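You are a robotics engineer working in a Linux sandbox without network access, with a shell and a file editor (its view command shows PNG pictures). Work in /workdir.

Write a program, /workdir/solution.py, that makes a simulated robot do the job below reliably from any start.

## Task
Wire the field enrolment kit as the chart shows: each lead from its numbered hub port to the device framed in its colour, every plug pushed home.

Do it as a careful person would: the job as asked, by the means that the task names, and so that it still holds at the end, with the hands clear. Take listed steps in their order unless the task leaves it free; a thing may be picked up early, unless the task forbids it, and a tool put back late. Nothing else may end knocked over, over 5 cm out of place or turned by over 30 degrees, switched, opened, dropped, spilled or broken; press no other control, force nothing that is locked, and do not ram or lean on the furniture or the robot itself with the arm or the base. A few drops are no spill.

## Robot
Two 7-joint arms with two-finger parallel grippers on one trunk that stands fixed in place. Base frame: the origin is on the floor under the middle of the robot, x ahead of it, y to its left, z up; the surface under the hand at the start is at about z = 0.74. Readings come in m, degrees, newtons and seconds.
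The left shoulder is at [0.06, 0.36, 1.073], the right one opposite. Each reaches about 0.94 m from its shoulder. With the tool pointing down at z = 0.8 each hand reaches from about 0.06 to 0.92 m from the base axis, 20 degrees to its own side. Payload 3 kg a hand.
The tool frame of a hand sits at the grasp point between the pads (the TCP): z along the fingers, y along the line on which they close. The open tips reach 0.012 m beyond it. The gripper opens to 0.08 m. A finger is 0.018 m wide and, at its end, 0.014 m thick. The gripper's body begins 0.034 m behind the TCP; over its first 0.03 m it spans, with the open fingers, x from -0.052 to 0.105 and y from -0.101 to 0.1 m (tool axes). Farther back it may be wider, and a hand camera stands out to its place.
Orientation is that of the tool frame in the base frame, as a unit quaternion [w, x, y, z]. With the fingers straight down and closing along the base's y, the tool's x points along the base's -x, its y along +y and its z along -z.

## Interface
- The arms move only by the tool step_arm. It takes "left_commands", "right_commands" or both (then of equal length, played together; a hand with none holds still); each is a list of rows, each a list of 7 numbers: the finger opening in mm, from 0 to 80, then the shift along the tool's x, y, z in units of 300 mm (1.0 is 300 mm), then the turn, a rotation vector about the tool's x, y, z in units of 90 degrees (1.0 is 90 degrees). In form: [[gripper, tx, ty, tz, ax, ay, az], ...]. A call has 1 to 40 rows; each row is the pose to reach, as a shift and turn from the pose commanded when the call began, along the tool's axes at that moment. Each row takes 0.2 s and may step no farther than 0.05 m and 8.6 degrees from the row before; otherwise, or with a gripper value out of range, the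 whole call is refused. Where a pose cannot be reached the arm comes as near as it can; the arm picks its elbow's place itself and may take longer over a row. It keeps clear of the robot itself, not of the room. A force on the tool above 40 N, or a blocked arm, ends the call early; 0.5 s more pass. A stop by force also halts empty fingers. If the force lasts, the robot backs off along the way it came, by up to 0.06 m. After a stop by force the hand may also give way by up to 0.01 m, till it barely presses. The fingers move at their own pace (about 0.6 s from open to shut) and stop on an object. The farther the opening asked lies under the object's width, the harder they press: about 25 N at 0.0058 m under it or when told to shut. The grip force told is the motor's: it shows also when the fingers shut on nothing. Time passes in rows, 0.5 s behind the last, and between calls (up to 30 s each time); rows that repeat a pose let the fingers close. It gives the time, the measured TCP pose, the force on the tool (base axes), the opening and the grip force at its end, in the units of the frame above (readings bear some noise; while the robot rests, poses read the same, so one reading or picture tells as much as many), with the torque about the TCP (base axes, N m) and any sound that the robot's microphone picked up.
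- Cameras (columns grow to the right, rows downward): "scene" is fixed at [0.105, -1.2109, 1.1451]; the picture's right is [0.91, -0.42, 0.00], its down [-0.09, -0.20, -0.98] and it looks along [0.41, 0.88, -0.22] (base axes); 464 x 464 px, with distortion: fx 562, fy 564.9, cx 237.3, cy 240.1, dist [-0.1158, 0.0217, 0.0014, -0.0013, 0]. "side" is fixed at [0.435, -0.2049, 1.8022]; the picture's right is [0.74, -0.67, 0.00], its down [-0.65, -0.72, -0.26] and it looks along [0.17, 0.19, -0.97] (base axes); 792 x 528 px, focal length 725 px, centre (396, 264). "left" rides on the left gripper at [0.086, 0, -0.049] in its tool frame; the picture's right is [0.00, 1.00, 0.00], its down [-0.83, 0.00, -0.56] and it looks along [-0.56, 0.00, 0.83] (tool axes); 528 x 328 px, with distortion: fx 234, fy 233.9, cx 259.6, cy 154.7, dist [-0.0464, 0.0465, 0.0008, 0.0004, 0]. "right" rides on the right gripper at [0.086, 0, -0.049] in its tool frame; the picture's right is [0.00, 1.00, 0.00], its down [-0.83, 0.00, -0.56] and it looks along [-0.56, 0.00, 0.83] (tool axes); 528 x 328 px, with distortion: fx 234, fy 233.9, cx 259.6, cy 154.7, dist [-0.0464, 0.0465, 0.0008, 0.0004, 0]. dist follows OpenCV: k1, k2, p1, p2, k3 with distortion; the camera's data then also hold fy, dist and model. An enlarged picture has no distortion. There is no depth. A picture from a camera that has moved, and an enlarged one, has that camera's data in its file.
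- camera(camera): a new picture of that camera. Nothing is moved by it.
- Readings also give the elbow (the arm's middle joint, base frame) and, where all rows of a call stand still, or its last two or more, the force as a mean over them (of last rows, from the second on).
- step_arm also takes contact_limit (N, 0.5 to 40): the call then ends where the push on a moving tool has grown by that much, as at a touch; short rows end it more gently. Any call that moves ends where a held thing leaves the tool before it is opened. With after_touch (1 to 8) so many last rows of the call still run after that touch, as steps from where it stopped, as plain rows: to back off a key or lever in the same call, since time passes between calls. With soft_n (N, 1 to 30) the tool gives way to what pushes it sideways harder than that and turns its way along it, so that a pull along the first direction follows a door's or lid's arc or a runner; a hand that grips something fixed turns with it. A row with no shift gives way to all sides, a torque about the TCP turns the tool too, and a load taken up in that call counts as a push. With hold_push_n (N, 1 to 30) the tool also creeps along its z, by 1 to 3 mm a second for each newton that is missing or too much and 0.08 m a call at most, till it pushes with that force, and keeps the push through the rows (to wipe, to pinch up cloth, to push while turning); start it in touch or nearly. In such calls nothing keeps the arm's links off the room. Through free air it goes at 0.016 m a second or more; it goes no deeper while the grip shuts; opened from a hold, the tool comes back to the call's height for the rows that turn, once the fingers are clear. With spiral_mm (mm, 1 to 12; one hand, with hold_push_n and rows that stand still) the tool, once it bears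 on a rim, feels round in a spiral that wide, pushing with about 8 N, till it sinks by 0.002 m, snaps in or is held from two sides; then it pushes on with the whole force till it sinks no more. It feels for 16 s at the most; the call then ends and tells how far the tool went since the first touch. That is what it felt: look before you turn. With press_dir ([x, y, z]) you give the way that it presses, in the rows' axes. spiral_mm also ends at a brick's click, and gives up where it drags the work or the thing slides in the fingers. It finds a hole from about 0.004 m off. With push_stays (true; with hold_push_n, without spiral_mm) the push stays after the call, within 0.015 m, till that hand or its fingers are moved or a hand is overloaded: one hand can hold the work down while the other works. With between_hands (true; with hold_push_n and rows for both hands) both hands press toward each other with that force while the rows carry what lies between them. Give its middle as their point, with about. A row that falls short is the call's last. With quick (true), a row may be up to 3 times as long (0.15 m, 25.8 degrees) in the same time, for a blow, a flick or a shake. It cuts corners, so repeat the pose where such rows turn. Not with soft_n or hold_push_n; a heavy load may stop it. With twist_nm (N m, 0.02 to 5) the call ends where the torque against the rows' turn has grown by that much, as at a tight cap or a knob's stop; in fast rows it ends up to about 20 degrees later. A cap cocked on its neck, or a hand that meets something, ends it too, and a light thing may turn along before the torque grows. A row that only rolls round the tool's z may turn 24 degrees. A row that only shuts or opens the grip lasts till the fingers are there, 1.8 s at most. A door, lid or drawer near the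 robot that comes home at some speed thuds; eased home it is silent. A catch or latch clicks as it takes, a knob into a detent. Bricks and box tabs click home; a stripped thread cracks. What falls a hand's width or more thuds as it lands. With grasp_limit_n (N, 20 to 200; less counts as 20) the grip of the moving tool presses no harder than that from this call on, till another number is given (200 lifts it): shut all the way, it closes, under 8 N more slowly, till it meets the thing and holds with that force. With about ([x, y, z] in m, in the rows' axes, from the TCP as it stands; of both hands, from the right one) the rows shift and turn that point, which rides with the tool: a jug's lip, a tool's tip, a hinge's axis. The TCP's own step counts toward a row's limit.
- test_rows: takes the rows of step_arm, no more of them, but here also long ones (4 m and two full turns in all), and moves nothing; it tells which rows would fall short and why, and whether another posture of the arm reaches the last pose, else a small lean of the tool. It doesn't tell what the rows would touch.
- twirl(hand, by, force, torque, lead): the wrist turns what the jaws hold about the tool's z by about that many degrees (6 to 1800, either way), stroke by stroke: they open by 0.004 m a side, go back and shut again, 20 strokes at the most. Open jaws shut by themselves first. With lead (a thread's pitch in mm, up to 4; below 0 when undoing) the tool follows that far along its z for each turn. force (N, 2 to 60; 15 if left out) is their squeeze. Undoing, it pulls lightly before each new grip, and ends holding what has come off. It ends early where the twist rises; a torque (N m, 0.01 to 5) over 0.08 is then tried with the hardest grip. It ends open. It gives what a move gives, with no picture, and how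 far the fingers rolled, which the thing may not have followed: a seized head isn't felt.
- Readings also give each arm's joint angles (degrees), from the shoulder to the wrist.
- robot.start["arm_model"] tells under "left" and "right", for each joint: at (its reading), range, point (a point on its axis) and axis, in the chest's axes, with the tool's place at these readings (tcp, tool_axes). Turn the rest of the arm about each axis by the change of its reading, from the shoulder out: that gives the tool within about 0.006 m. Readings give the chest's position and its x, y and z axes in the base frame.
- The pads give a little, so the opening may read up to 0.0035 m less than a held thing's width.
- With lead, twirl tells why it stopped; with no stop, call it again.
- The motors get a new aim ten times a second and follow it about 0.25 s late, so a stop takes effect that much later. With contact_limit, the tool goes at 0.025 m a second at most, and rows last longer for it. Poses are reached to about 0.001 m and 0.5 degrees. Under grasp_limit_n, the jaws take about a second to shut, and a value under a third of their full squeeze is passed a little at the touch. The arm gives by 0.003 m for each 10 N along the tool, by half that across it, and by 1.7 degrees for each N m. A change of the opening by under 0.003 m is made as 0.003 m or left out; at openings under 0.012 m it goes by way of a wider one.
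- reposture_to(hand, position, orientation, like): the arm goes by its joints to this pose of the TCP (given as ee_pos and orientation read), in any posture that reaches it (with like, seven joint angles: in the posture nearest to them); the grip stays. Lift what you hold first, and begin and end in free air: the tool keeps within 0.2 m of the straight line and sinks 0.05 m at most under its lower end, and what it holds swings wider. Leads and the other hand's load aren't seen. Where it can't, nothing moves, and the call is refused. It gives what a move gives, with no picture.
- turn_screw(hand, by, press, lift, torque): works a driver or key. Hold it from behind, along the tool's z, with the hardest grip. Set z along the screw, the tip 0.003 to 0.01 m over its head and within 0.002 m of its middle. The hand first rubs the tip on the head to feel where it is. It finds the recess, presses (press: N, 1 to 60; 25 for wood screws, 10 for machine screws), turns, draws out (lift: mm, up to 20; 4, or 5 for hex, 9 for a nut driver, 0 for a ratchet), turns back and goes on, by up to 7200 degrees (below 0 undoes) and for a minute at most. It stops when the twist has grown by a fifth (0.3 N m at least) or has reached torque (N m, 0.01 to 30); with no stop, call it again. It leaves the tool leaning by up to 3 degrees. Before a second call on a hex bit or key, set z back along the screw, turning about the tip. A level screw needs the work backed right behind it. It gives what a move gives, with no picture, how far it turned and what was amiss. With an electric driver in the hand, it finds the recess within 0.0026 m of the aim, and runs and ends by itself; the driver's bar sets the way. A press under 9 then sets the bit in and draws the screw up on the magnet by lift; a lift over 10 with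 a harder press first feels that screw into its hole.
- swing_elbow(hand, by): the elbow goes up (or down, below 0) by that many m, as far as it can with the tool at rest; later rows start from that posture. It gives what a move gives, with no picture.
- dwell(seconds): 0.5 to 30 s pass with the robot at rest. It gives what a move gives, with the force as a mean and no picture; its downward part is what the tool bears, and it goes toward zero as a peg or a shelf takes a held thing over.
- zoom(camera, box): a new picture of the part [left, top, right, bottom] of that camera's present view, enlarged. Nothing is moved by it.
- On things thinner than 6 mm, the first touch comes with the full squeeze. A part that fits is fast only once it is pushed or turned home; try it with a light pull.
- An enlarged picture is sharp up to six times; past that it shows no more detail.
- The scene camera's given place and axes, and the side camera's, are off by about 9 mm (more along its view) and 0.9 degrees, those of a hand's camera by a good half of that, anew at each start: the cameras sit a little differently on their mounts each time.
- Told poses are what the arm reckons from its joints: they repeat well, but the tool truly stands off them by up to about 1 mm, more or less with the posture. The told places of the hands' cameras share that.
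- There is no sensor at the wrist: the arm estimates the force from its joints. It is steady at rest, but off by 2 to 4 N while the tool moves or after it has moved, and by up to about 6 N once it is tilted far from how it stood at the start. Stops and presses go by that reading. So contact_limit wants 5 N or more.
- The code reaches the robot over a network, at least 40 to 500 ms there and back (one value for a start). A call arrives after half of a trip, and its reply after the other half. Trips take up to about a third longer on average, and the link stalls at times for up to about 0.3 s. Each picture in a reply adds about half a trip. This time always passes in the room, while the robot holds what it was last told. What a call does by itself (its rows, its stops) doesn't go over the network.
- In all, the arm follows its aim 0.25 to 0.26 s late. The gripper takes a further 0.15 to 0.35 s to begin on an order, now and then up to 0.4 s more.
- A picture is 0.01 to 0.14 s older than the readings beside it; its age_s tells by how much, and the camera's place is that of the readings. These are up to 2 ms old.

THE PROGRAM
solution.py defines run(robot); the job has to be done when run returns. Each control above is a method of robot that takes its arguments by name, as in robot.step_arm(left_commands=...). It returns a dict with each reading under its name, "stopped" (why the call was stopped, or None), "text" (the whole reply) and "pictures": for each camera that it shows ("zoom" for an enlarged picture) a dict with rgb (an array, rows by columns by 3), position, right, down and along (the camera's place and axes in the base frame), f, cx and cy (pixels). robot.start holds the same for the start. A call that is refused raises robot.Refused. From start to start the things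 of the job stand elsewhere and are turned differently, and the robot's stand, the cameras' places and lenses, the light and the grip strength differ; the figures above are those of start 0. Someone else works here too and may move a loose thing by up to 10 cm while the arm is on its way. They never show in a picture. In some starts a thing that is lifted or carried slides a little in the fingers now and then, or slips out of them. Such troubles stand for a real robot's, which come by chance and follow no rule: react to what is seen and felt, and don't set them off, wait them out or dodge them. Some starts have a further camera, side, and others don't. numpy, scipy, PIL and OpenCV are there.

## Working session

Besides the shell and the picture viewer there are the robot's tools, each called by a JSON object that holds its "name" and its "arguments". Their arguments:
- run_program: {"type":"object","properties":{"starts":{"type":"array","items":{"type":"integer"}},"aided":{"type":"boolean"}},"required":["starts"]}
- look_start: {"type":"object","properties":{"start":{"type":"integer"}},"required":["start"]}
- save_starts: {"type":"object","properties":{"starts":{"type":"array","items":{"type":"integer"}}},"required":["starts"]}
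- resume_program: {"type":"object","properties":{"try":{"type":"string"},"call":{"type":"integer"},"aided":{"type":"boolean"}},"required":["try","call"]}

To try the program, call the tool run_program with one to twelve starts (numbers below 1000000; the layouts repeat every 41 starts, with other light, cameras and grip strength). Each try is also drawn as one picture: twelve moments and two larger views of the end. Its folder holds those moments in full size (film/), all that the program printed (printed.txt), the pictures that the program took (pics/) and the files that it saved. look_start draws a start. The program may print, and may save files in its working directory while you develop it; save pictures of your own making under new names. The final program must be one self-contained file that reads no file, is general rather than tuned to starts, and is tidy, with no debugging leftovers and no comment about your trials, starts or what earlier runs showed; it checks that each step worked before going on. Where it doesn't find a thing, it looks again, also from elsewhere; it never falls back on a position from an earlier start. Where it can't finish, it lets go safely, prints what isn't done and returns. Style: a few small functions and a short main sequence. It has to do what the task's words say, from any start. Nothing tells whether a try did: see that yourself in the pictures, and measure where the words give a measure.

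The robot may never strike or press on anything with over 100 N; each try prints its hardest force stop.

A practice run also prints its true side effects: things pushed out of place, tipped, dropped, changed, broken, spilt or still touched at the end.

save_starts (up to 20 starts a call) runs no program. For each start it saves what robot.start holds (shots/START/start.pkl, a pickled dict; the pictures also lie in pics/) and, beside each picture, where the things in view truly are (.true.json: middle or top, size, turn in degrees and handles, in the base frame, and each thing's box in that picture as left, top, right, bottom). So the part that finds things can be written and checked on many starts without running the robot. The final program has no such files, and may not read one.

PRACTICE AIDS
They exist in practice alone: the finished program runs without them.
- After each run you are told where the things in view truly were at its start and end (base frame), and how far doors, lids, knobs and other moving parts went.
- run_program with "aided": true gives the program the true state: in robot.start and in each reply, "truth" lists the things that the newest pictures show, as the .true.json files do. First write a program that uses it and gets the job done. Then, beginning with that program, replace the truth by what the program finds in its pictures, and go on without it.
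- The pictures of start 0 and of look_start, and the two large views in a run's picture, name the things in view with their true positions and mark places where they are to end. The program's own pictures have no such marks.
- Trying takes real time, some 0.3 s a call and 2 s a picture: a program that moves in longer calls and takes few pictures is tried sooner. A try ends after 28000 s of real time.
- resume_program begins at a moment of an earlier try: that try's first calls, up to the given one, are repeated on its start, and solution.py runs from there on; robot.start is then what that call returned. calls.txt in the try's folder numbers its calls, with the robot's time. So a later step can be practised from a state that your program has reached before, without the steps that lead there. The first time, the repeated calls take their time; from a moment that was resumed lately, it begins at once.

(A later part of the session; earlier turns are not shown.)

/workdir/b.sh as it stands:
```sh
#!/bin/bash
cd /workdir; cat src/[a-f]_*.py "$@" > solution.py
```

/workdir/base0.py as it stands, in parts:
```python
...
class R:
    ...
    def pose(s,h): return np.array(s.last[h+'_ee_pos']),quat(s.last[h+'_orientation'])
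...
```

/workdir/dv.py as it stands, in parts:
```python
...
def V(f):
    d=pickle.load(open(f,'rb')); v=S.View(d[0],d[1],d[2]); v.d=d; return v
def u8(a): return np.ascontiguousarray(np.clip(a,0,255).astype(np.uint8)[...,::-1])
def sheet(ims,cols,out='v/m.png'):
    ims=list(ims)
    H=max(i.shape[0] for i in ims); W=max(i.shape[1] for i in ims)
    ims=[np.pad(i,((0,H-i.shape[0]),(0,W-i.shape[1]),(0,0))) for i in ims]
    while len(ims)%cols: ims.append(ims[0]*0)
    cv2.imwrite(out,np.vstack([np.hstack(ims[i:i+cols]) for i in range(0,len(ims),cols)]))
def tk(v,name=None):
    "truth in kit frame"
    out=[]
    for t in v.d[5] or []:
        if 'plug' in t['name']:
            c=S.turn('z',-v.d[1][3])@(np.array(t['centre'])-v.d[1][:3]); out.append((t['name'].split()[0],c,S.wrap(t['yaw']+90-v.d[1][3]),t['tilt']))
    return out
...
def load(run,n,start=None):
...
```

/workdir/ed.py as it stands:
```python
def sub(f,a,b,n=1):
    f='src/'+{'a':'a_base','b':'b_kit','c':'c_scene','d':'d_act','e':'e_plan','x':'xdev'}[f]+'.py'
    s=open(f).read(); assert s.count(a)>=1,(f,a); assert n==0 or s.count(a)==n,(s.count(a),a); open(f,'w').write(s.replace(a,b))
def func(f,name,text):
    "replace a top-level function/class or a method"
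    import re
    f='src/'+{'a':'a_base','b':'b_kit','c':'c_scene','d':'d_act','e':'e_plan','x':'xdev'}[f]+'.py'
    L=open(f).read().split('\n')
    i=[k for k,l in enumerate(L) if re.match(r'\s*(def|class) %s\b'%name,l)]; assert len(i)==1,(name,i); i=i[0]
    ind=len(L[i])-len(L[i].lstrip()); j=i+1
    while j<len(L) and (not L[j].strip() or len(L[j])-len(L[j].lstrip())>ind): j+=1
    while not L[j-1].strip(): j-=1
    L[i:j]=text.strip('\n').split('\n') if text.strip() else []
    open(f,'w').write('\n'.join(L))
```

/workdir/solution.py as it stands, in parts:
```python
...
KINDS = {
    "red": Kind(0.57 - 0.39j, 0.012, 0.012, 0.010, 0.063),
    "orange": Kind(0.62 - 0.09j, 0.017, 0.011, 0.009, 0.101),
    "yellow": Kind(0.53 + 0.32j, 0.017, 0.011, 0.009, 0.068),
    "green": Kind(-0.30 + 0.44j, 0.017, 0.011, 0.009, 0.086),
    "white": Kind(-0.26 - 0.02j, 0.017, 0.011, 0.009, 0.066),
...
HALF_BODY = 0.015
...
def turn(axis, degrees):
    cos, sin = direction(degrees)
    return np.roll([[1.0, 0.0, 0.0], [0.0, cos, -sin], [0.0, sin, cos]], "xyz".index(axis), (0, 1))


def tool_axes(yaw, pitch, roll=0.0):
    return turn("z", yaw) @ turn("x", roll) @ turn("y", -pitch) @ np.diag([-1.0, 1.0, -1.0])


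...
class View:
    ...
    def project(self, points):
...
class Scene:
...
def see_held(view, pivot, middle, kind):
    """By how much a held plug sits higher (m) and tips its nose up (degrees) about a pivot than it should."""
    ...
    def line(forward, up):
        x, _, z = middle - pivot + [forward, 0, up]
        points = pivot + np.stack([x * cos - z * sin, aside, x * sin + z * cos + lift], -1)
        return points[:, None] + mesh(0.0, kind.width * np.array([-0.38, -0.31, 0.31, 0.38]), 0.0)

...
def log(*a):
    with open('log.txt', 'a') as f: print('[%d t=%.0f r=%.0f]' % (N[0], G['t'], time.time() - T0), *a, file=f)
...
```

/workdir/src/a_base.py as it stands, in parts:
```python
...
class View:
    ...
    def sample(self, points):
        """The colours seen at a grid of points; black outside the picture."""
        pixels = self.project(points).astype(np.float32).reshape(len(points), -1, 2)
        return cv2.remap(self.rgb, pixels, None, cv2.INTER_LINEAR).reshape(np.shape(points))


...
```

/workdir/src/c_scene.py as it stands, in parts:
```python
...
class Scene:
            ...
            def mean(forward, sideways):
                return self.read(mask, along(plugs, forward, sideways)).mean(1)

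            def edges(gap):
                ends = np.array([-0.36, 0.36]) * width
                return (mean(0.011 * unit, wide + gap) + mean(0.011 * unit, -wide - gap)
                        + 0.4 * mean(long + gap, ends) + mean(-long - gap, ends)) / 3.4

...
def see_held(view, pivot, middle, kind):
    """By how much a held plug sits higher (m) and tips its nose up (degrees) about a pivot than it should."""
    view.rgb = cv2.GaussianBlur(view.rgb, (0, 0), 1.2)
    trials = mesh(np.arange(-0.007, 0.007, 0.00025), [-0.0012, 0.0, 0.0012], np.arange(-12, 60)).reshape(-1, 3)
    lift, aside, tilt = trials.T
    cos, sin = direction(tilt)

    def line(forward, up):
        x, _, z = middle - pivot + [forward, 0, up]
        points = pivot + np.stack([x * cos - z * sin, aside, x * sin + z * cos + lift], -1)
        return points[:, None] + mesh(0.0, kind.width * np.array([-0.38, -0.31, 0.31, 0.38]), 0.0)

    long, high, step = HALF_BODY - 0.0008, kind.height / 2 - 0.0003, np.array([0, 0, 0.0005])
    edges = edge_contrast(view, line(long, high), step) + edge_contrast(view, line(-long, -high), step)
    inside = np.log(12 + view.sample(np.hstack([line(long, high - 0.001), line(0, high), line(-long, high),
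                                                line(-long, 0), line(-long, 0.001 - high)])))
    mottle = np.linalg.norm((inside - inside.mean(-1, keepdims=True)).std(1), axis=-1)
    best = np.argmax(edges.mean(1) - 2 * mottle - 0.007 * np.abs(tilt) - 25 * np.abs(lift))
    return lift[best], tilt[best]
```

```bash
cd /workdir && cat > t_held2.py <<'E'
"see_held against truth and outcome"
from dv import *
from solution import *
import sys,re
rows=[]
for f in sorted(sum([glob.glob('runs/%s*/p*_regauge.pkl'%r) for r in sys.argv[1:]],[])):
    v=V(f); pose=v.d[4]; socket,gp,back,y=v.d[6][:4]; kind=KINDS[socket[0]]; rise=gp[2]-kind.height/2
    pivot = pose[:3] + 0.008 * tool_axes(*pose[3:])[:, 2]; middle=pose[:3]+[back,0,-rise]
    r=see_held(v,pivot,middle,kind)
    n=int(f.split('/')[-1][1:].split('_')[0]); out=None; first=True; seen=False
    for l in open(f.rsplit('/',1)[0]+'/log.txt'):
        m=re.match(r'\[(\d+) ',l)
        if not m: continue
        k=int(m[1])
        if k<n:
            if 'plug_in (' in l: first=True
            if 'see_held' in l: first=False
        if k>n:
            if 'snap' in l: out=1;break
            if 'see_held' in l or 'plug_in ->' in l: out=0;break
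    t=[t for t in tk(v) if t[0]==socket[0] and np.linalg.norm(t[1]-pose[:3])<.03]
    tr=((t[0][1][0]-pose[0]-back)*1e3,(t[0][1][2]+v.d[1][2]-.74-pose[2]+rise)*1e3,t[0][3],t[0][2]) if t else (np.nan,)*4
    rows.append((f[5:],socket,first,out,pose[4],r[0]*1e3,r[1],*tr))
pickle.dump(rows,open('held.pkl','wb'))
for r in rows:
    if not r[3] or abs(r[6])>3: print('%-34s %-6s %-6s %d ok=%s p%.0f lift %.1f tilt %.0f | dx %.1f dz %.1f tilt %.0f yaw %.0f'%(r[0][:-12],*r[1],*r[2:]))
print(len(rows))
E
python3 t_held2.py 024 025
```

```text
024_start1/p135                    white  hub    1 ok=0 p24 lift -0.7 tilt 25 | dx -2.1 dz 0.1 tilt 90 yaw 1
024_start1/p263                    red    hub    1 ok=0 p14 lift 1.8 tilt -2 | dx 5.7 dz -0.5 tilt 90 yaw -0
024_start1/p450                    orange device 1 ok=0 p14 lift 5.5 tilt -4 | dx 17.7 dz -0.4 tilt 90 yaw 4
024_start1/p466                    orange device 1 ok=0 p14 lift 0.8 tilt -2 | dx 0.7 dz 0.5 tilt 89 yaw 1
024_start10/p059                   white  hub    1 ok=0 p14 lift 0.3 tilt 8 | dx -4.8 dz 2.7 tilt 96 yaw 1
024_start10/p278                   red    hub    1 ok=0 p24 lift -2.0 tilt -11 | dx -1.2 dz -0.3 tilt 90 yaw -0
024_start10/p285                   red    hub    0 ok=0 p35 lift 0.0 tilt 0 | dx -1.2 dz 2.9 tilt 101 yaw -0
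024_start10/p322                   red    hub    1 ok=1 p14 lift 0.8 tilt -4 | dx 2.3 dz -0.4 tilt 86 yaw -0
024_start10/p485                   orange device 1 ok=0 p14 lift 0.5 tilt 0 | dx -0.5 dz 0.2 tilt 90 yaw 1
024_start10/p492                   orange device 0 ok=0 p14 lift 0.3 tilt 1 | dx -0.3 dz 0.2 tilt 91 yaw -0
024_start10/p522                   orange device 1 ok=0 p24 lift -2.0 tilt -8 | dx -1.0 dz 0.4 tilt 90 yaw 1
024_start10/p529                   orange device 0 ok=0 p32 lift 0.3 tilt 0 | dx -1.0 dz 2.4 tilt 98 yaw -0
024_start10/p928                   orange hub    1 ok=0 p14 lift -0.7 tilt 8 | dx 1.3 dz -0.1 tilt 96 yaw 0
024_start10/p944                   orange hub    1 ok=0 p24 lift -7.0 tilt -10 | dx 0.8 dz 5.2 tilt 72 yaw -1
024_start10/p951                   orange hub    0 ok=0 p35 lift 0.0 tilt -2 | dx -0.6 dz 12.7 tilt 82 yaw -1
024_start11/p485                   green  device 1 ok=0 p14 lift -0.2 tilt 0 | dx -3.0 dz 0.0 tilt 90 yaw 1
024_start13/p104                   blue   hub    1 ok=0 p14 lift 0.5 tilt -2 | dx nan dz nan tilt nan yaw nan
024_start13/p151                   orange hub    1 ok=0 p14 lift 2.5 tilt -3 | dx 14.0 dz -1.8 tilt 91 yaw 0
024_start13/p158                   orange hub    0 ok=0 p14 lift 0.8 tilt 3 | dx 7.7 dz -1.3 tilt 99 yaw 0
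024_start13/p197                   orange hub    1 ok=0 p14 lift 5.8 tilt -6 | dx 16.5 dz -0.1 tilt 91 yaw 0
024_start13/p204                   orange hub    0 ok=0 p20 lift -1.7 tilt 12 | dx 4.6 dz -2.6 tilt 105 yaw 0
024_start13/p350                   green  hub    1 ok=1 p14 lift -0.5 tilt 4 | dx -0.3 dz 0.1 tilt 95 yaw 0
024_start13/p394                   orange device 1 ok=0 p14 lift 0.0 tilt 0 | dx 0.7 dz -0.4 tilt 90 yaw 1
024_start16/p184                   red    hub    1 ok=0 p14 lift 2.5 tilt -3 | dx 5.7 dz 0.1 tilt 90 yaw -1
024_start16/p325                   orange device 1 ok=1 p14 lift 0.8 tilt -4 | dx -3.2 dz 1.2 tilt 84 yaw 1
024_start25/p095                   orange hub    1 ok=0 p14 lift 5.8 tilt -8 | dx 16.4 dz -0.5 tilt 88 yaw -0
024_start25/p102                   orange hub    0 ok=0 p23 lift 5.0 tilt 1 | dx 10.5 dz -4.4 tilt 104 yaw -0
024_start25/p325                   orange device 1 ok=0 p14 lift 0.3 tilt 0 | dx -0.7 dz 0.5 tilt 90 yaw -179
024_start25/p367                   yellow device 1 ok=0 p14 lift 2.8 tilt -2 | dx 7.1 dz 0.1 tilt 90 yaw -0
024_start25/p470                   blue   device 1 ok=0 p14 lift -2.7 tilt 10 | dx nan dz nan tilt nan yaw nan
024_start28/p139                   white  hub    1 ok=0 p14 lift -3.7 tilt 8 | dx -3.7 dz 0.1 tilt 90 yaw 1
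024_start28/p227                   yellow hub    1 ok=0 p14 lift 1.0 tilt -1 | dx 1.2 dz 0.2 tilt 90 yaw 1
024_start28/p433                   orange device 1 ok=0 p14 lift 0.5 tilt 0 | dx -0.5 dz 0.2 tilt 91 yaw 1
024_start28/p781                   red    hub    1 ok=0 p14 lift 2.3 tilt -3 | dx 5.9 dz 0.2 tilt 90 yaw -0
024_start3/p108                    white  hub    1 ok=1 p14 lift 1.8 tilt -6 | dx -2.4 dz 2.0 tilt 83 yaw 0
024_start3/p182                    red    hub    1 ok=0 p14 lift 2.3 tilt -1 | dx 6.8 dz -0.2 tilt 90 yaw -1
024_start3/p788                    orange device 1 ok=0 p14 lift 0.0 tilt 0 | dx -0.5 dz 0.0 tilt 90 yaw -179
024_start37/p1071                  orange device 1 ok=0 p14 lift -3.2 tilt 3 | dx -6.4 dz -0.6 tilt 90 yaw -0
024_start37/p1081                  orange device 0 ok=0 p14 lift -0.2 tilt -2 | dx -6.1 dz 2.2 tilt 86 yaw -0
024_start37/p553                   yellow device 1 ok=0 p14 lift -0.2 tilt -1 | dx 1.1 dz 0.8 tilt 90 yaw -1
024_start37/p560                   yellow device 0 ok=0 p14 lift 0.3 tilt -1 | dx 0.9 dz 0.9 tilt 90 yaw -1
024_start37/p689                   green  device 1 ok=0 p14 lift 0.8 tilt -3 | dx -0.9 dz 0.6 tilt 87 yaw 1
024_start37/p699                   green  device 0 ok=0 p14 lift 1.3 tilt -3 | dx -1.1 dz 1.2 tilt 87 yaw -0
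024_start39/p325                   orange device 1 ok=0 p14 lift 0.8 tilt 0 | dx 0.3 dz 0.0 tilt 90 yaw 1
024_start39/p413                   white  device 1 ok=0 p14 lift -3.0 tilt 2 | dx -8.6 dz -0.1 tilt 90 yaw 0
024_start39/p518                   red    device 1 ok=0 p24 lift -0.5 tilt -9 | dx -1.5 dz 0.4 tilt 88 yaw 1
024_start5/p329                    yellow device 1 ok=0 p14 lift 5.0 tilt -5 | dx 12.7 dz 0.2 tilt 90 yaw -2
024_start5/p336                    yellow device 0 ok=0 p14 lift 0.8 tilt 4 | dx 6.6 dz -1.9 tilt 96 yaw -0
024_start5/p359                    yellow device 1 ok=0 p24 lift -1.5 tilt -9 | dx 0.7 dz -0.2 tilt 90 yaw 0
024_start5/p366                    yellow device 0 ok=0 p33 lift -0.5 tilt 2 | dx 1.0 dz 2.5 tilt 100 yaw 0
024_start5/p561                    red    device 1 ok=1 p14 lift -0.2 tilt 5 | dx -2.8 dz 1.0 tilt 94 yaw 0
024_start5/p595                    purple device 1 ok=0 p24 lift 0.0 tilt 1 | dx nan dz nan tilt nan yaw nan
024_start5/p628                    orange hub    1 ok=0 p14 lift 6.5 tilt -5 | dx 16.4 dz 0.1 tilt 90 yaw -1
024_start5/p635                    orange hub    0 ok=0 p14 lift 0.3 tilt 11 | dx 7.1 dz -2.3 tilt 105 yaw 0
024_start5/p666                    orange device 1 ok=0 p14 lift 0.3 tilt -1 | dx -1.0 dz 0.6 tilt 90 yaw 1
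024_start5/p714                    red    hub    1 ok=0 p24 lift -2.5 tilt -9 | dx -3.0 dz -0.5 tilt 90 yaw -1
024_start5/p721                    red    hub    0 ok=0 p33 lift 0.0 tilt -1 | dx -2.8 dz 2.7 tilt 100 yaw 0
024_start5/p748                    red    hub    1 ok=1 p14 lift 1.0 tilt -7 | dx -6.9 dz 2.2 tilt 80 yaw -1
025_start12/p153                   orange hub    1 ok=0 p14 lift 3.8 tilt -11 | dx -2.1 dz 0.1 tilt 90 yaw -180
025_start12/p160                   orange hub    0 ok=0 p25 lift -0.5 tilt -1 | dx -1.0 dz -3.5 tilt 79 yaw -180
025_start12/p184                   orange hub    1 ok=0 p23 lift -1.5 tilt -5 | dx 3.7 dz 1.2 tilt 85 yaw 1
025_start12/p191                   orange hub    0 ok=0 p23 lift 2.0 tilt -5 | dx 3.4 dz 4.8 tilt 82 yaw 0
025_start12/p253                   orange hub    1 ok=0 p32 lift 1.5 tilt 7 | dx 4.4 dz 8.5 tilt 107 yaw 2
025_start12/p260                   orange hub    0 ok=0 p25 lift 0.3 tilt 1 | dx 3.8 dz 5.4 tilt 101 yaw 0
025_start12/p592                   blue   device 1 ok=1 p14 lift 2.3 tilt -7 | dx nan dz nan tilt nan yaw nan
025_start12/p654                   orange hub    1 ok=0 p14 lift 5.5 tilt 23 | dx -2.1 dz 9.4 tilt 110 yaw 2
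025_start12/p736                   orange hub    1 ok=1 p14 lift 2.0 tilt -4 | dx -1.4 dz 1.8 tilt 84 yaw -1
025_start14/p382                   yellow device 1 ok=1 p14 lift 2.8 tilt -7 | dx -0.8 dz 1.2 tilt 82 yaw 0
025_start19/p102                   orange hub    1 ok=0 p14 lift -0.7 tilt -2 | dx -3.0 dz 3.6 tilt 79 yaw -0
025_start19/p112                   orange hub    0 ok=0 p14 lift -2.0 tilt 6 | dx -3.3 dz 4.5 tilt 80 yaw -1
025_start19/p659                   purple hub    1 ok=0 p24 lift -1.0 tilt 15 | dx nan dz nan tilt nan yaw nan
025_start19/p676                   purple hub    1 ok=1 p14 lift 0.3 tilt 4 | dx nan dz nan tilt nan yaw nan
025_start19/p697                   orange hub    1 ok=0 p32 lift 6.5 tilt 14 | dx -2.0 dz 6.2 tilt 72 yaw 4
025_start19/p707                   orange hub    0 ok=0 p18 lift 3.8 tilt -8 | dx -10.0 dz -3.5 tilt 31 yaw -0
025_start2/p209                    red    hub    1 ok=1 p14 lift 0.0 tilt 4 | dx -1.0 dz 0.7 tilt 94 yaw -1
025_start25/p154                   orange hub    1 ok=1 p14 lift 0.3 tilt 7 | dx -1.1 dz 2.1 tilt 97 yaw -0
025_start25/p274                   green  hub    1 ok=1 p14 lift -0.5 tilt 4 | dx -0.3 dz -0.3 tilt 94 yaw -0
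025_start25/p349                   orange device 1 ok=0 p23 lift -2.0 tilt -11 | dx 0.6 dz 0.2 tilt 90 yaw 0
025_start25/p356                   orange device 0 ok=0 p34 lift -0.2 tilt 2 | dx 0.7 dz 3.5 tilt 101 yaw 0
025_start25/p503                   red    device 1 ok=0 p14 lift -0.5 tilt 5 | dx 1.2 dz -0.3 tilt 95 yaw -0
025_start25/p513                   red    device 0 ok=1 p14 lift -1.7 tilt 4 | dx 0.8 dz -1.5 tilt 94 yaw -0
025_start25/p537                   purple device 1 ok=1 p28 lift 0.0 tilt 4 | dx nan dz nan tilt nan yaw nan
025_start37/p1118                  purple device 1 ok=1 p28 lift -0.5 tilt 5 | dx nan dz nan tilt nan yaw nan
025_start37/p399                   white  device 1 ok=0 p23 lift 1.0 tilt -1 | dx -0.3 dz 0.9 tilt 89 yaw -1
025_start37/p599                   yellow device 1 ok=0 p14 lift 0.5 tilt 8 | dx -0.8 dz 1.6 tilt 98 yaw 1
025_start37/p621                   yellow device 1 ok=0 p23 lift -1.2 tilt -8 | dx 0.7 dz 1.2 tilt 97 yaw 0
025_start37/p628                   yellow device 0 ok=0 p31 lift -0.5 tilt 2 | dx 0.4 dz 3.1 tilt 105 yaw 0
025_start37/p656                   yellow device 1 ok=0 p14 lift 1.0 tilt 5 | dx -0.2 dz 1.3 tilt 96 yaw 0
025_start37/p663                   yellow device 0 ok=1 p14 lift -2.7 tilt 4 | dx -0.0 dz -1.8 tilt 93 yaw 0
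025_start38/p139                   orange hub    1 ok=1 p14 lift 2.8 tilt -5 | dx 0.2 dz 1.6 tilt 83 yaw -0
025_start38/p344                   yellow hub    1 ok=0 p14 lift 0.0 tilt 1 | dx -1.3 dz 0.2 tilt 90 yaw -0
025_start38/p354                   yellow hub    0 ok=0 p14 lift 0.3 tilt -1 | dx -1.5 dz 0.7 tilt 90 yaw -1
025_start38/p406                   red    hub    1 ok=0 p14 lift 2.5 tilt 0 | dx 5.1 dz 0.6 tilt 92 yaw -1
025_start38/p458                   green  hub    1 ok=0 p14 lift 0.8 tilt 5 | dx -1.6 dz 1.1 tilt 96 yaw -0
025_start38/p509                   orange device 1 ok=0 p23 lift -1.5 tilt -9 | dx -0.1 dz 0.4 tilt 90 yaw -0
025_start38/p516                   orange device 0 ok=0 p32 lift -0.5 tilt 1 | dx -0.3 dz 2.6 tilt 99 yaw -0
025_start6/p116                    white  hub    1 ok=0 p14 lift 1.8 tilt -5 | dx -1.0 dz 2.1 tilt 83 yaw 0
025_start6/p126                    white  hub    0 ok=1 p14 lift 2.5 tilt -5 | dx -0.8 dz 2.2 tilt 84 yaw 0
025_start7/p179                    white  hub    1 ok=1 p14 lift 2.3 tilt -4 | dx -1.1 dz 1.8 tilt 86 yaw -0
025_start7/p221                    red    hub    1 ok=0 p14 lift 1.5 tilt 5 | dx 0.4 dz 2.2 tilt 96 yaw -1
025_start7/p231                    red    hub    0 ok=0 p14 lift -1.7 tilt 5 | dx 0.2 dz -1.8 tilt 96 yaw -0
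025_start7/p343                    green  hub    1 ok=0 p14 lift 0.5 tilt 0 | dx -0.8 dz 0.3 tilt 90 yaw -0
025_start7/p353                    green  hub    0 ok=0 p14 lift 0.0 tilt 2 | dx -0.9 dz 0.3 tilt 91 yaw 1
025_start7/p378                    green  hub    1 ok=0 p14 lift 1.0 tilt -3 | dx -0.2 dz 0.4 tilt 87 yaw -1
025_start7/p385                    green  hub    0 ok=0 p14 lift 1.3 tilt -1 | dx -0.3 dz 1.0 tilt 87 yaw -1
025_start7/p494                    orange device 1 ok=1 p32 lift -1.0 tilt 9 | dx -0.7 dz 0.9 tilt 90 yaw 179
025_start7/p689                    white  hub    1 ok=0 p14 lift 1.8 tilt -2 | dx 3.1 dz 0.5 tilt 88 yaw -1
025_start8/p141                    orange hub    1 ok=0 p14 lift 4.5 tilt -12 | dx -6.9 dz 0.7 tilt 94 yaw -0
025_start8/p151                    orange hub    0 ok=0 p26 lift -0.2 tilt -2 | dx -4.6 dz -3.5 tilt 105 yaw -0
025_start8/p202                    yellow hub    1 ok=1 p14 lift -0.2 tilt 6 | dx -1.5 dz 1.1 tilt 95 yaw -0
025_start8/p247                    purple hub    1 ok=0 p14 lift 0.8 tilt 9 | dx nan dz nan tilt nan yaw nan
025_start8/p424                    purple hub    1 ok=0 p14 lift 0.8 tilt 10 | dx nan dz nan tilt nan yaw nan
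025_start8/p527                    orange device 1 ok=0 p23 lift -0.7 tilt -8 | dx -0.8 dz 0.9 tilt 89 yaw -0
025_start9/p167                    white  hub    1 ok=1 p14 lift 1.5 tilt -4 | dx -0.9 dz 2.2 tilt 83 yaw 1
378
```

```bash
cd /workdir && cat > t_held3.py <<'E'
from dv import *
from solution import *
import sys
rows=pickle.load(open('held.pkl','rb'))
sel=[r for r in rows if r[4]>20 and r[2]]
print(len(sel),[(r[1][0][:3],round(r[4]),round(r[6]),round(r[9]-90) if r[9]==r[9] else None) for r in sel])
ims=[]
for r in [r for r in sel if r[6]<-7 and abs(r[9]-90)<3][:6]+[r for r in sel if abs(r[6])<3][:4]:
    v=V('runs/'+r[0]); pose=v.d[4]; socket,gp,back,y=v.d[6][:4]; kind=KINDS[socket[0]]; rise=gp[2]-kind.height/2
    im=u8(v.rgb); pivot = pose[:3] + 0.008 * tool_axes(*pose[3:])[:, 2]; middle=pose[:3]+[back,0,-rise]
    for (l,t,c) in ((r[5]/1e3,r[6],(255,255,0)),(0,0,(0,255,0))):
      for fw,up in ((1,1),(-1,1),(-1,-1)):
        q=[v.project(pivot+[0,0,l]+turn('y',-t)@(middle-pivot+[fw*(HALF_BODY-.0008),s*kind.width/2,up*(kind.height/2-.0003)])) for s in ((-1,-.5) if c[0] else (.5,1))]
        cv2.line(im,tuple(q[0].round().astype(int).tolist()),tuple(q[1].round().astype(int).tolist()),c,1)
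    im=np.ascontiguousarray(im[::-1,::-1][:,114:414]); cv2.putText(im,r[0][:16]+' p%.0f t%.0f'%(r[4],r[6]),(3,14),0,.5,(0,255,255),1); ims.append(im)
sheet(ims,5)
E
python3 t_held3.py
```

```text
39 [('blu', 24, -1, None), ('whi', 24, 25, 0), ('whi', 24, 0, 0), ('red', 24, -11, 0), ('ora', 24, -8, 0), ('ora', 24, -10, -18), ('ora', 32, 2, -3), ('blu', 24, 3, None), ('red', 24, -9, -2), ('yel', 24, -9, 0), ('pur', 24, 1, None), ('red', 24, -9, 0), ('ora', 23, -5, -5), ('ora', 32, 7, 17), ('yel', 23, -3, 0), ('pur', 32, 3, None), ('red', 23, 0, 0), ('pur', 28, -1, None), ('pur', 28, 1, None), ('pur', 24, 15, None), ('ora', 32, 14, -18), ('pur', 28, 3, None), ('ora', 23, -11, 0), ('gre', 23, 2, 3), ('pur', 28, 4, None), ('pur', 28, 5, None), ('whi', 23, -1, -1), ('gre', 23, 0, 0), ('red', 23, 1, 0), ('yel', 23, -8, 7), ('ora', 23, -9, 0), ('gre', 23, 0, 0), ('pur', 28, 2, None), ('ora', 32, 9, 0), ('red', 23, -3, 0), ('pur', 28, 3, None), ('ora', 23, -8, -1), ('pur', 28, 3, None), ('pur', 28, 3, None)]
```

View /workdir/v/m.png

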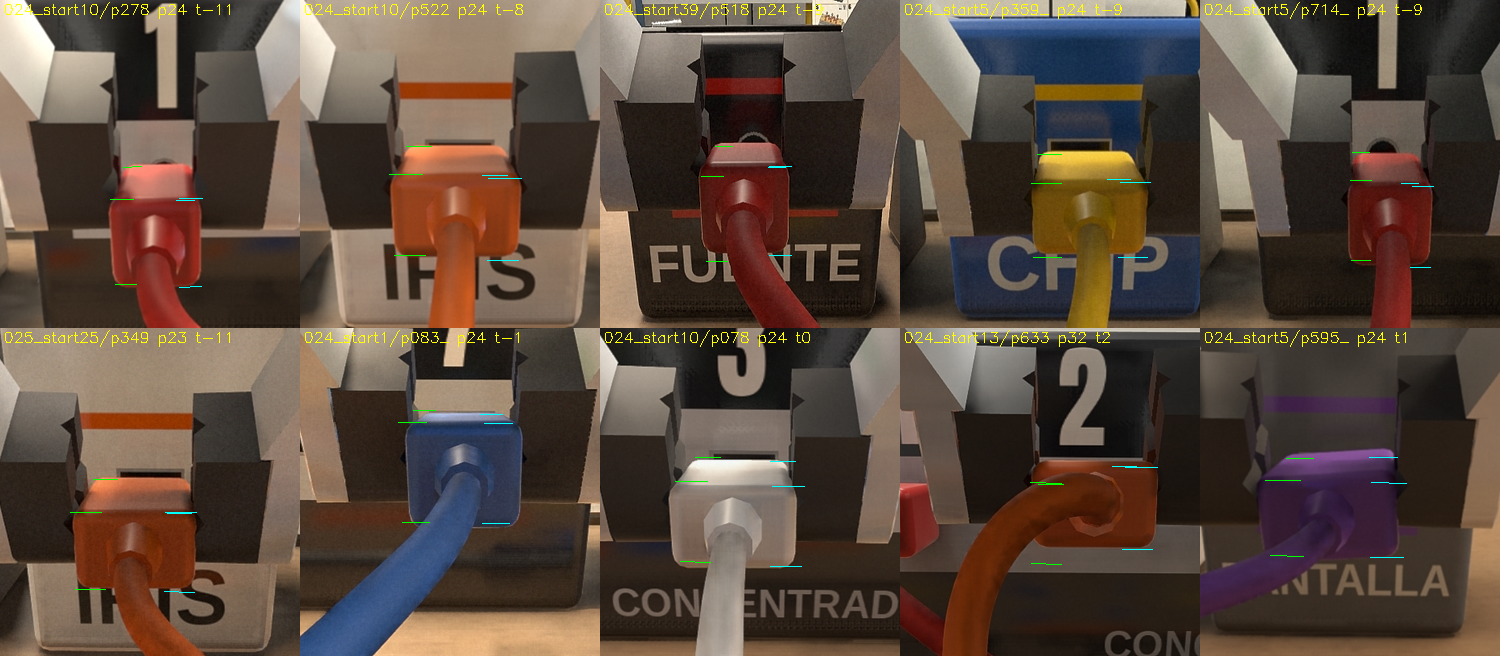

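```bash
cd /workdir && cp -r src src_v6 && python3 - <<'E'
from ed import *
sub('c','''    mottle = np.linalg.norm((inside - inside.mean(-1, keepdims=True)).std(1), axis=-1)
    best = np.argmax(edges.mean(1) - 2 * mottle - 0.007 * np.abs(tilt) - 25 * np.abs(lift))
''','''    mottle = np.linalg.norm(inside.std(1), axis=-1)
    own, beyond = inside.mean(1), hues(line(long, high + 0.0012)).mean(1)
    spill = np.clip((own * beyond).sum(1) / ((own * own).sum(1) + 0.1) - 0.25, 0, 0.4)
    best = np.argmax(edges.mean(1) - 2 * mottle - 2 * spill - 0.007 * np.abs(tilt) - 25 * np.abs(lift))
''')
sub('c','''    inside = np.log(12 + view.sample(np.hstack([line(long, high - 0.001), line(0, high), line(-long, high),
                                                line(-long, 0), line(-long, 0.001 - high)])))
''','''    inside = hues(np.hstack([line(long, high - 0.001), line(0, high), line(-long, high), line(-long, 0),
                             line(-long, 0.001 - high)]))
''')
sub('c','''    long, high, step = HALF_BODY''','''    def hues(points):
        shades = np.log(12 + view.sample(points))
        return shades - shades.mean(-1, keepdims=True)

    long, high, step = HALF_BODY''')
E
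cp held.pkl held0.pkl; ./b.sh; python3 t_held2.py 024 025 >/dev/null; python3 - <<'E'
import pickle,numpy as np
A=pickle.load(open('held0.pkl','rb'));B=pickle.load(open('held.pkl','rb'))
def err(r):
    if r[9]!=r[9] or abs(r[7])>3.5 or abs(r[10])>20: return np.nan
    return r[6]-(r[9]-90)
for R in A,B:
    e=np.array([err(r) for r in R]); p=np.array([r[4] for r in R]); ok=~np.isnan(e)
    for m in (p<18,p>=18): print((ok&m).sum(),np.percentile(e[ok&m],[5,25,50,75,95]).round(1),(np.abs(e[ok&m])>4).sum())
for a,b in zip(A,B):
    if abs(a[6]-b[6])>2 or abs(err(b))>3.5: print(a[0][:18],a[1],a[3],'p%.0f old %.1f/%.0f new %.1f/%.0f true dx %.1f dz %.1f t %.0f'%(a[4],a[5],a[6],b[5],b[6],a[7],a[8],a[9]-90))
E
```

```text
212 [-1.   0.   0.   0.2  2. ] 2
34 [-11.7  -9.   -4.5   0.   13.9] 22
212 [-1. -1.  0.  1. 32.] 21
34 [-10.4  -4.8   0.    1.   23.7] 16
024_start1/p135_re ('white', 'hub') 0 p24 old -0.7/25 new -0.7/25 true dx -2.1 dz 0.1 t 0
024_start1/p158_re ('white', 'hub') 1 p14 old 0.0/-1 new -1.5/38 true dx -0.8 dz 1.0 t -3
024_start1/p510_re ('white', 'device') 1 p14 old -1.0/0 new 0.0/47 true dx -2.4 dz -0.2 t 0
024_start10/p278_r ('red', 'hub') 0 p24 old -2.0/-11 new 0.3/1 true dx -1.2 dz -0.3 t 0
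024_start10/p285_r ('red', 'hub') 0 p35 old 0.0/0 new 0.0/1 true dx -1.2 dz 2.9 t 11
024_start10/p522_r ('orange', 'device') 0 p24 old -2.0/-8 new 0.0/1 true dx -1.0 dz 0.4 t 0
024_start10/p529_r ('orange', 'device') 0 p32 old 0.3/0 new 0.3/0 true dx -1.0 dz 2.4 t 8
024_start10/p928_r ('orange', 'hub') 0 p14 old -0.7/8 new -0.2/5 true dx 1.3 dz -0.1 t 6
024_start10/p944_r ('orange', 'hub') 0 p24 old -7.0/-10 new 6.8/5 true dx 0.8 dz 5.2 t -18
024_start10/p951_r ('orange', 'hub') 0 p35 old 0.0/-2 new -1.5/-12 true dx -0.6 dz 12.7 t -8
024_start13/p436_r ('white', 'device') 1 p14 old -1.7/2 new 0.0/37 true dx -5.5 dz -0.3 t 0
024_start13/p633_r ('orange', 'hub') 1 p32 old 2.3/2 new 2.3/2 true dx -0.6 dz 1.5 t -3
024_start16/p381_r ('white', 'device') 1 p14 old -1.2/2 new 0.0/38 true dx -5.6 dz 0.1 t 0
024_start16/p437_r ('red', 'device') 1 p14 old -0.2/1 new -4.0/50 true dx -2.4 dz 0.3 t 0
024_start3/p108_re ('white', 'hub') 1 p14 old 1.8/-6 new 4.5/25 true dx -2.4 dz 2.0 t -7
024_start3/p142_re ('orange', 'hub') 1 p14 old -2.7/0 new 6.8/-8 true dx 17.9 dz 0.3 t 0
024_start39/p518_r ('red', 'device') 0 p24 old -0.5/-9 new -0.5/-9 true dx -1.5 dz 0.4 t -2
024_start39/p525_r ('red', 'device') 1 p33 old -0.2/2 new -0.2/2 true dx -0.8 dz 2.2 t 7
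024_start5/p359_re ('yellow', 'device') 0 p24 old -1.5/-9 new 0.8/0 true dx 0.7 dz -0.2 t 0
024_start5/p366_re ('yellow', 'device') 0 p33 old -0.5/2 new 1.0/17 true dx 1.0 dz 2.5 t 10
024_start5/p714_re ('red', 'hub') 0 p24 old -2.5/-9 new -0.2/1 true dx -3.0 dz -0.5 t 0
024_start5/p721_re ('red', 'hub') 0 p33 old 0.0/-1 new 0.0/-1 true dx -2.8 dz 2.7 t 10
025_start12/p184_r ('orange', 'hub') 0 p23 old -1.5/-5 new -0.5/4 true dx 3.7 dz 1.2 t -5
025_start12/p191_r ('orange', 'hub') 0 p23 old 2.0/-5 new 3.0/2 true dx 3.4 dz 4.8 t -8
025_start12/p488_r ('yellow', 'device') 1 p23 old -0.5/-3 new 0.0/1 true dx -0.1 dz 0.6 t 0
025_start14/p566_r ('purple', 'device') 1 p28 old 0.0/-1 new 0.5/3 true dx nan dz nan t nan
025_start19/p102_r ('orange', 'hub') 0 p14 old -0.7/-2 new 0.0/2 true dx -3.0 dz 3.6 t -11
025_start19/p112_r ('orange', 'hub') 0 p14 old -2.0/6 new 5.3/-10 true dx -3.3 dz 4.5 t -10
025_start19/p397_r ('white', 'device') 1 p14 old 1.0/-1 new 2.0/31 true dx 0.7 dz 0.6 t 0
025_start19/p500_r ('red', 'device') 1 p14 old -0.2/0 new 1.5/51 true dx 0.4 dz -0.7 t 0
025_start19/p697_r ('orange', 'hub') 0 p32 old 6.5/14 new 2.3/32 true dx -2.0 dz 6.2 t -18
025_start19/p707_r ('orange', 'hub') 0 p18 old 3.8/-8 new -2.0/10 true dx -10.0 dz -3.5 t -59
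025_start2/p388_re ('white', 'device') 1 p14 old -0.5/1 new 0.5/43 true dx -1.8 dz -0.2 t 0
025_start25/p349_r ('orange', 'device') 0 p23 old -2.0/-11 new 0.3/0 true dx 0.6 dz 0.2 t 0
025_start25/p356_r ('orange', 'device') 0 p34 old -0.2/2 new -0.2/2 true dx 0.7 dz 3.5 t 11
025_start37/p1118_ ('purple', 'device') 1 p28 old -0.5/5 new 0.0/26 true dx nan dz nan t nan
025_start37/p523_r ('red', 'device') 1 p23 old 0.0/1 new -2.2/-12 true dx 0.9 dz -0.4 t 0
025_start37/p621_r ('yellow', 'device') 0 p23 old -1.2/-8 new 1.8/6 true dx 0.7 dz 1.2 t 7
025_start37/p628_r ('yellow', 'device') 0 p31 old -0.5/2 new 0.8/20 true dx 0.4 dz 3.1 t 15
025_start38/p509_r ('orange', 'device') 0 p23 old -1.5/-9 new 0.8/0 true dx -0.1 dz 0.4 t 0
025_start38/p516_r ('orange', 'device') 0 p32 old -0.5/1 new -0.5/1 true dx -0.3 dz 2.6 t 9
025_start6/p116_re ('white', 'hub') 0 p14 old 1.8/-5 new -4.7/1 true dx -1.0 dz 2.1 t -7
025_start6/p126_re ('white', 'hub') 1 p14 old 2.5/-5 new -4.0/-1 true dx -0.8 dz 2.2 t -6
025_start7/p179_re ('white', 'hub') 1 p14 old 2.3/-4 new 3.8/28 true dx -1.1 dz 1.8 t -4
025_start7/p343_re ('green', 'hub') 0 p14 old 0.5/0 new 1.0/12 true dx -0.8 dz 0.3 t 0
025_start7/p353_re ('green', 'hub') 0 p14 old 0.0/2 new -0.2/-1 true dx -0.9 dz 0.3 t 1
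025_start7/p378_re ('green', 'hub') 0 p14 old 1.0/-3 new 1.0/37 true dx -0.2 dz 0.4 t -3
025_start7/p385_re ('green', 'hub') 0 p14 old 1.3/-1 new 0.3/42 true dx -0.3 dz 1.0 t -3
025_start7/p412_re ('green', 'hub') 1 p14 old 1.3/0 new 0.5/32 true dx -1.4 dz 0.9 t -1
025_start7/p558_re ('white', 'device') 1 p14 old 0.0/-1 new -4.5/-11 true dx -0.6 dz 0.2 t -1
025_start7/p689_re ('white', 'hub') 0 p14 old 1.8/-2 new -3.5/-12 true dx 3.1 dz 0.5 t -2
025_start7/p696_re ('white', 'hub') 1 p14 old 0.3/-2 new -4.5/-12 true dx 3.2 dz -1.5 t -1
025_start8/p141_re ('orange', 'hub') 0 p14 old 4.5/-12 new -2.5/8 true dx -6.9 dz 0.7 t 4
025_start8/p527_re ('orange', 'device') 0 p23 old -0.7/-8 new 1.0/-1 true dx -0.8 dz 0.9 t -1
025_start8/p534_re ('orange', 'device') 1 p31 old -0.7/3 new -0.7/2 true dx -0.1 dz 1.7 t 7
025_start8/p622_re ('white', 'device') 1 p14 old 0.0/0 new -0.7/-8 true dx -1.3 dz 0.0 t 0
025_start9/p167_re ('white', 'hub') 1 p14 old 1.5/-4 new 4.3/27 true dx -0.9 dz 2.2 t -7
025_start9/p371_re ('white', 'device') 1 p14 old 0.0/0 new 1.8/45 true dx -0.0 dz -0.2 t 0
```

```bash
cd /workdir && python3 - <<'E'
from ed import *
sub('c','''    own, beyond = inside.mean(1), hues(line(long, high + 0.0012)).mean(1)
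    spill = np.clip((own * beyond).sum(1) / ((own * own).sum(1) + 0.1) - 0.25, 0, 0.4)
''','''    # Where the top is taken to be seen edge on, none of the plug's colour may show above it.
    own, above = inside.mean(1), hues(line(long, high + 0.0012)).mean(1)
    edge_on = np.radians(tilt) + np.arctan2(view.origin[2] - pivot[2], pivot[0] - view.origin[0]) < 0.1
    spill = edge_on * np.clip((own * above).sum(1) / ((own * own).sum(1) + 0.1) - 0.15, 0, 0.4)
''')
E
./b.sh; python3 t_held2.py 024 025 >/dev/null; cat > t_cmp.py <<'E'
import pickle,numpy as np
A=pickle.load(open('held0.pkl','rb'));B=pickle.load(open('held.pkl','rb'))
def err(r):
    if r[9]!=r[9] or abs(r[7])>3.5 or abs(r[10])>20: return np.nan
    return r[6]-(r[9]-90)
for R in A,B:
    e=np.array([err(r) for r in R]); p=np.array([r[4] for r in R]); ok=~np.isnan(e)
    for m in (p<18,p>=18): print((ok&m).sum(),np.percentile(e[ok&m],[5,25,50,75,95]).round(1),(np.abs(e[ok&m])>4).sum())
for a,b in zip(A,B):
    if abs(err(b))>3.5 or (abs(a[6]-b[6])>2 and err(b)!=err(b)): print(a[0][:18],a[1],a[3],'p%.0f old %.1f/%.0f new %.1f/%.0f true dx %.1f dz %.1f t %.0f'%(a[4],a[5],a[6],b[5],b[6],a[7],a[8],a[9]-90))
E
python3 t_cmp.py
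```

```text
212 [-1.   0.   0.   0.2  2. ] 2
34 [-11.7  -9.   -4.5   0.   13.9] 22
212 [-1.   0.   0.   0.2  2. ] 2
34 [-5.   0.   0.   3.  21.1] 10
024_start1/p135_re ('white', 'hub') 0 p24 old -0.7/25 new -0.7/25 true dx -2.1 dz 0.1 t 0
024_start10/p285_r ('red', 'hub') 0 p35 old 0.0/0 new 0.0/1 true dx -1.2 dz 2.9 t 11
024_start10/p529_r ('orange', 'device') 0 p32 old 0.3/0 new -0.2/4 true dx -1.0 dz 2.4 t 8
024_start10/p944_r ('orange', 'hub') 0 p24 old -7.0/-10 new 6.3/1 true dx 0.8 dz 5.2 t -18
024_start10/p951_r ('orange', 'hub') 0 p35 old 0.0/-2 new -3.0/9 true dx -0.6 dz 12.7 t -8
024_start13/p633_r ('orange', 'hub') 1 p32 old 2.3/2 new 2.3/2 true dx -0.6 dz 1.5 t -3
024_start39/p525_r ('red', 'device') 1 p33 old -0.2/2 new -0.2/3 true dx -0.8 dz 2.2 t 7
024_start5/p366_re ('yellow', 'device') 0 p33 old -0.5/2 new -1.0/5 true dx 1.0 dz 2.5 t 10
025_start14/p566_r ('purple', 'device') 1 p28 old 0.0/-1 new 0.5/3 true dx nan dz nan t nan
025_start19/p102_r ('orange', 'hub') 0 p14 old -0.7/-2 new -0.7/-2 true dx -3.0 dz 3.6 t -11
025_start19/p112_r ('orange', 'hub') 0 p14 old -2.0/6 new -2.0/6 true dx -3.3 dz 4.5 t -10
025_start19/p697_r ('orange', 'hub') 0 p32 old 6.5/14 new 6.5/14 true dx -2.0 dz 6.2 t -18
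025_start25/p356_r ('orange', 'device') 0 p34 old -0.2/2 new -0.5/6 true dx 0.7 dz 3.5 t 11
025_start37/p628_r ('yellow', 'device') 0 p31 old -0.5/2 new 0.8/20 true dx 0.4 dz 3.1 t 15
025_start7/p805_re ('red', 'device') 1 p23 old 2.3/-3 new -0.5/5 true dx 0.8 dz 0.4 t 0
025_start8/p534_re ('orange', 'device') 1 p31 old -0.7/3 new 1.0/11 true dx -0.1 dz 1.7 t 7
```

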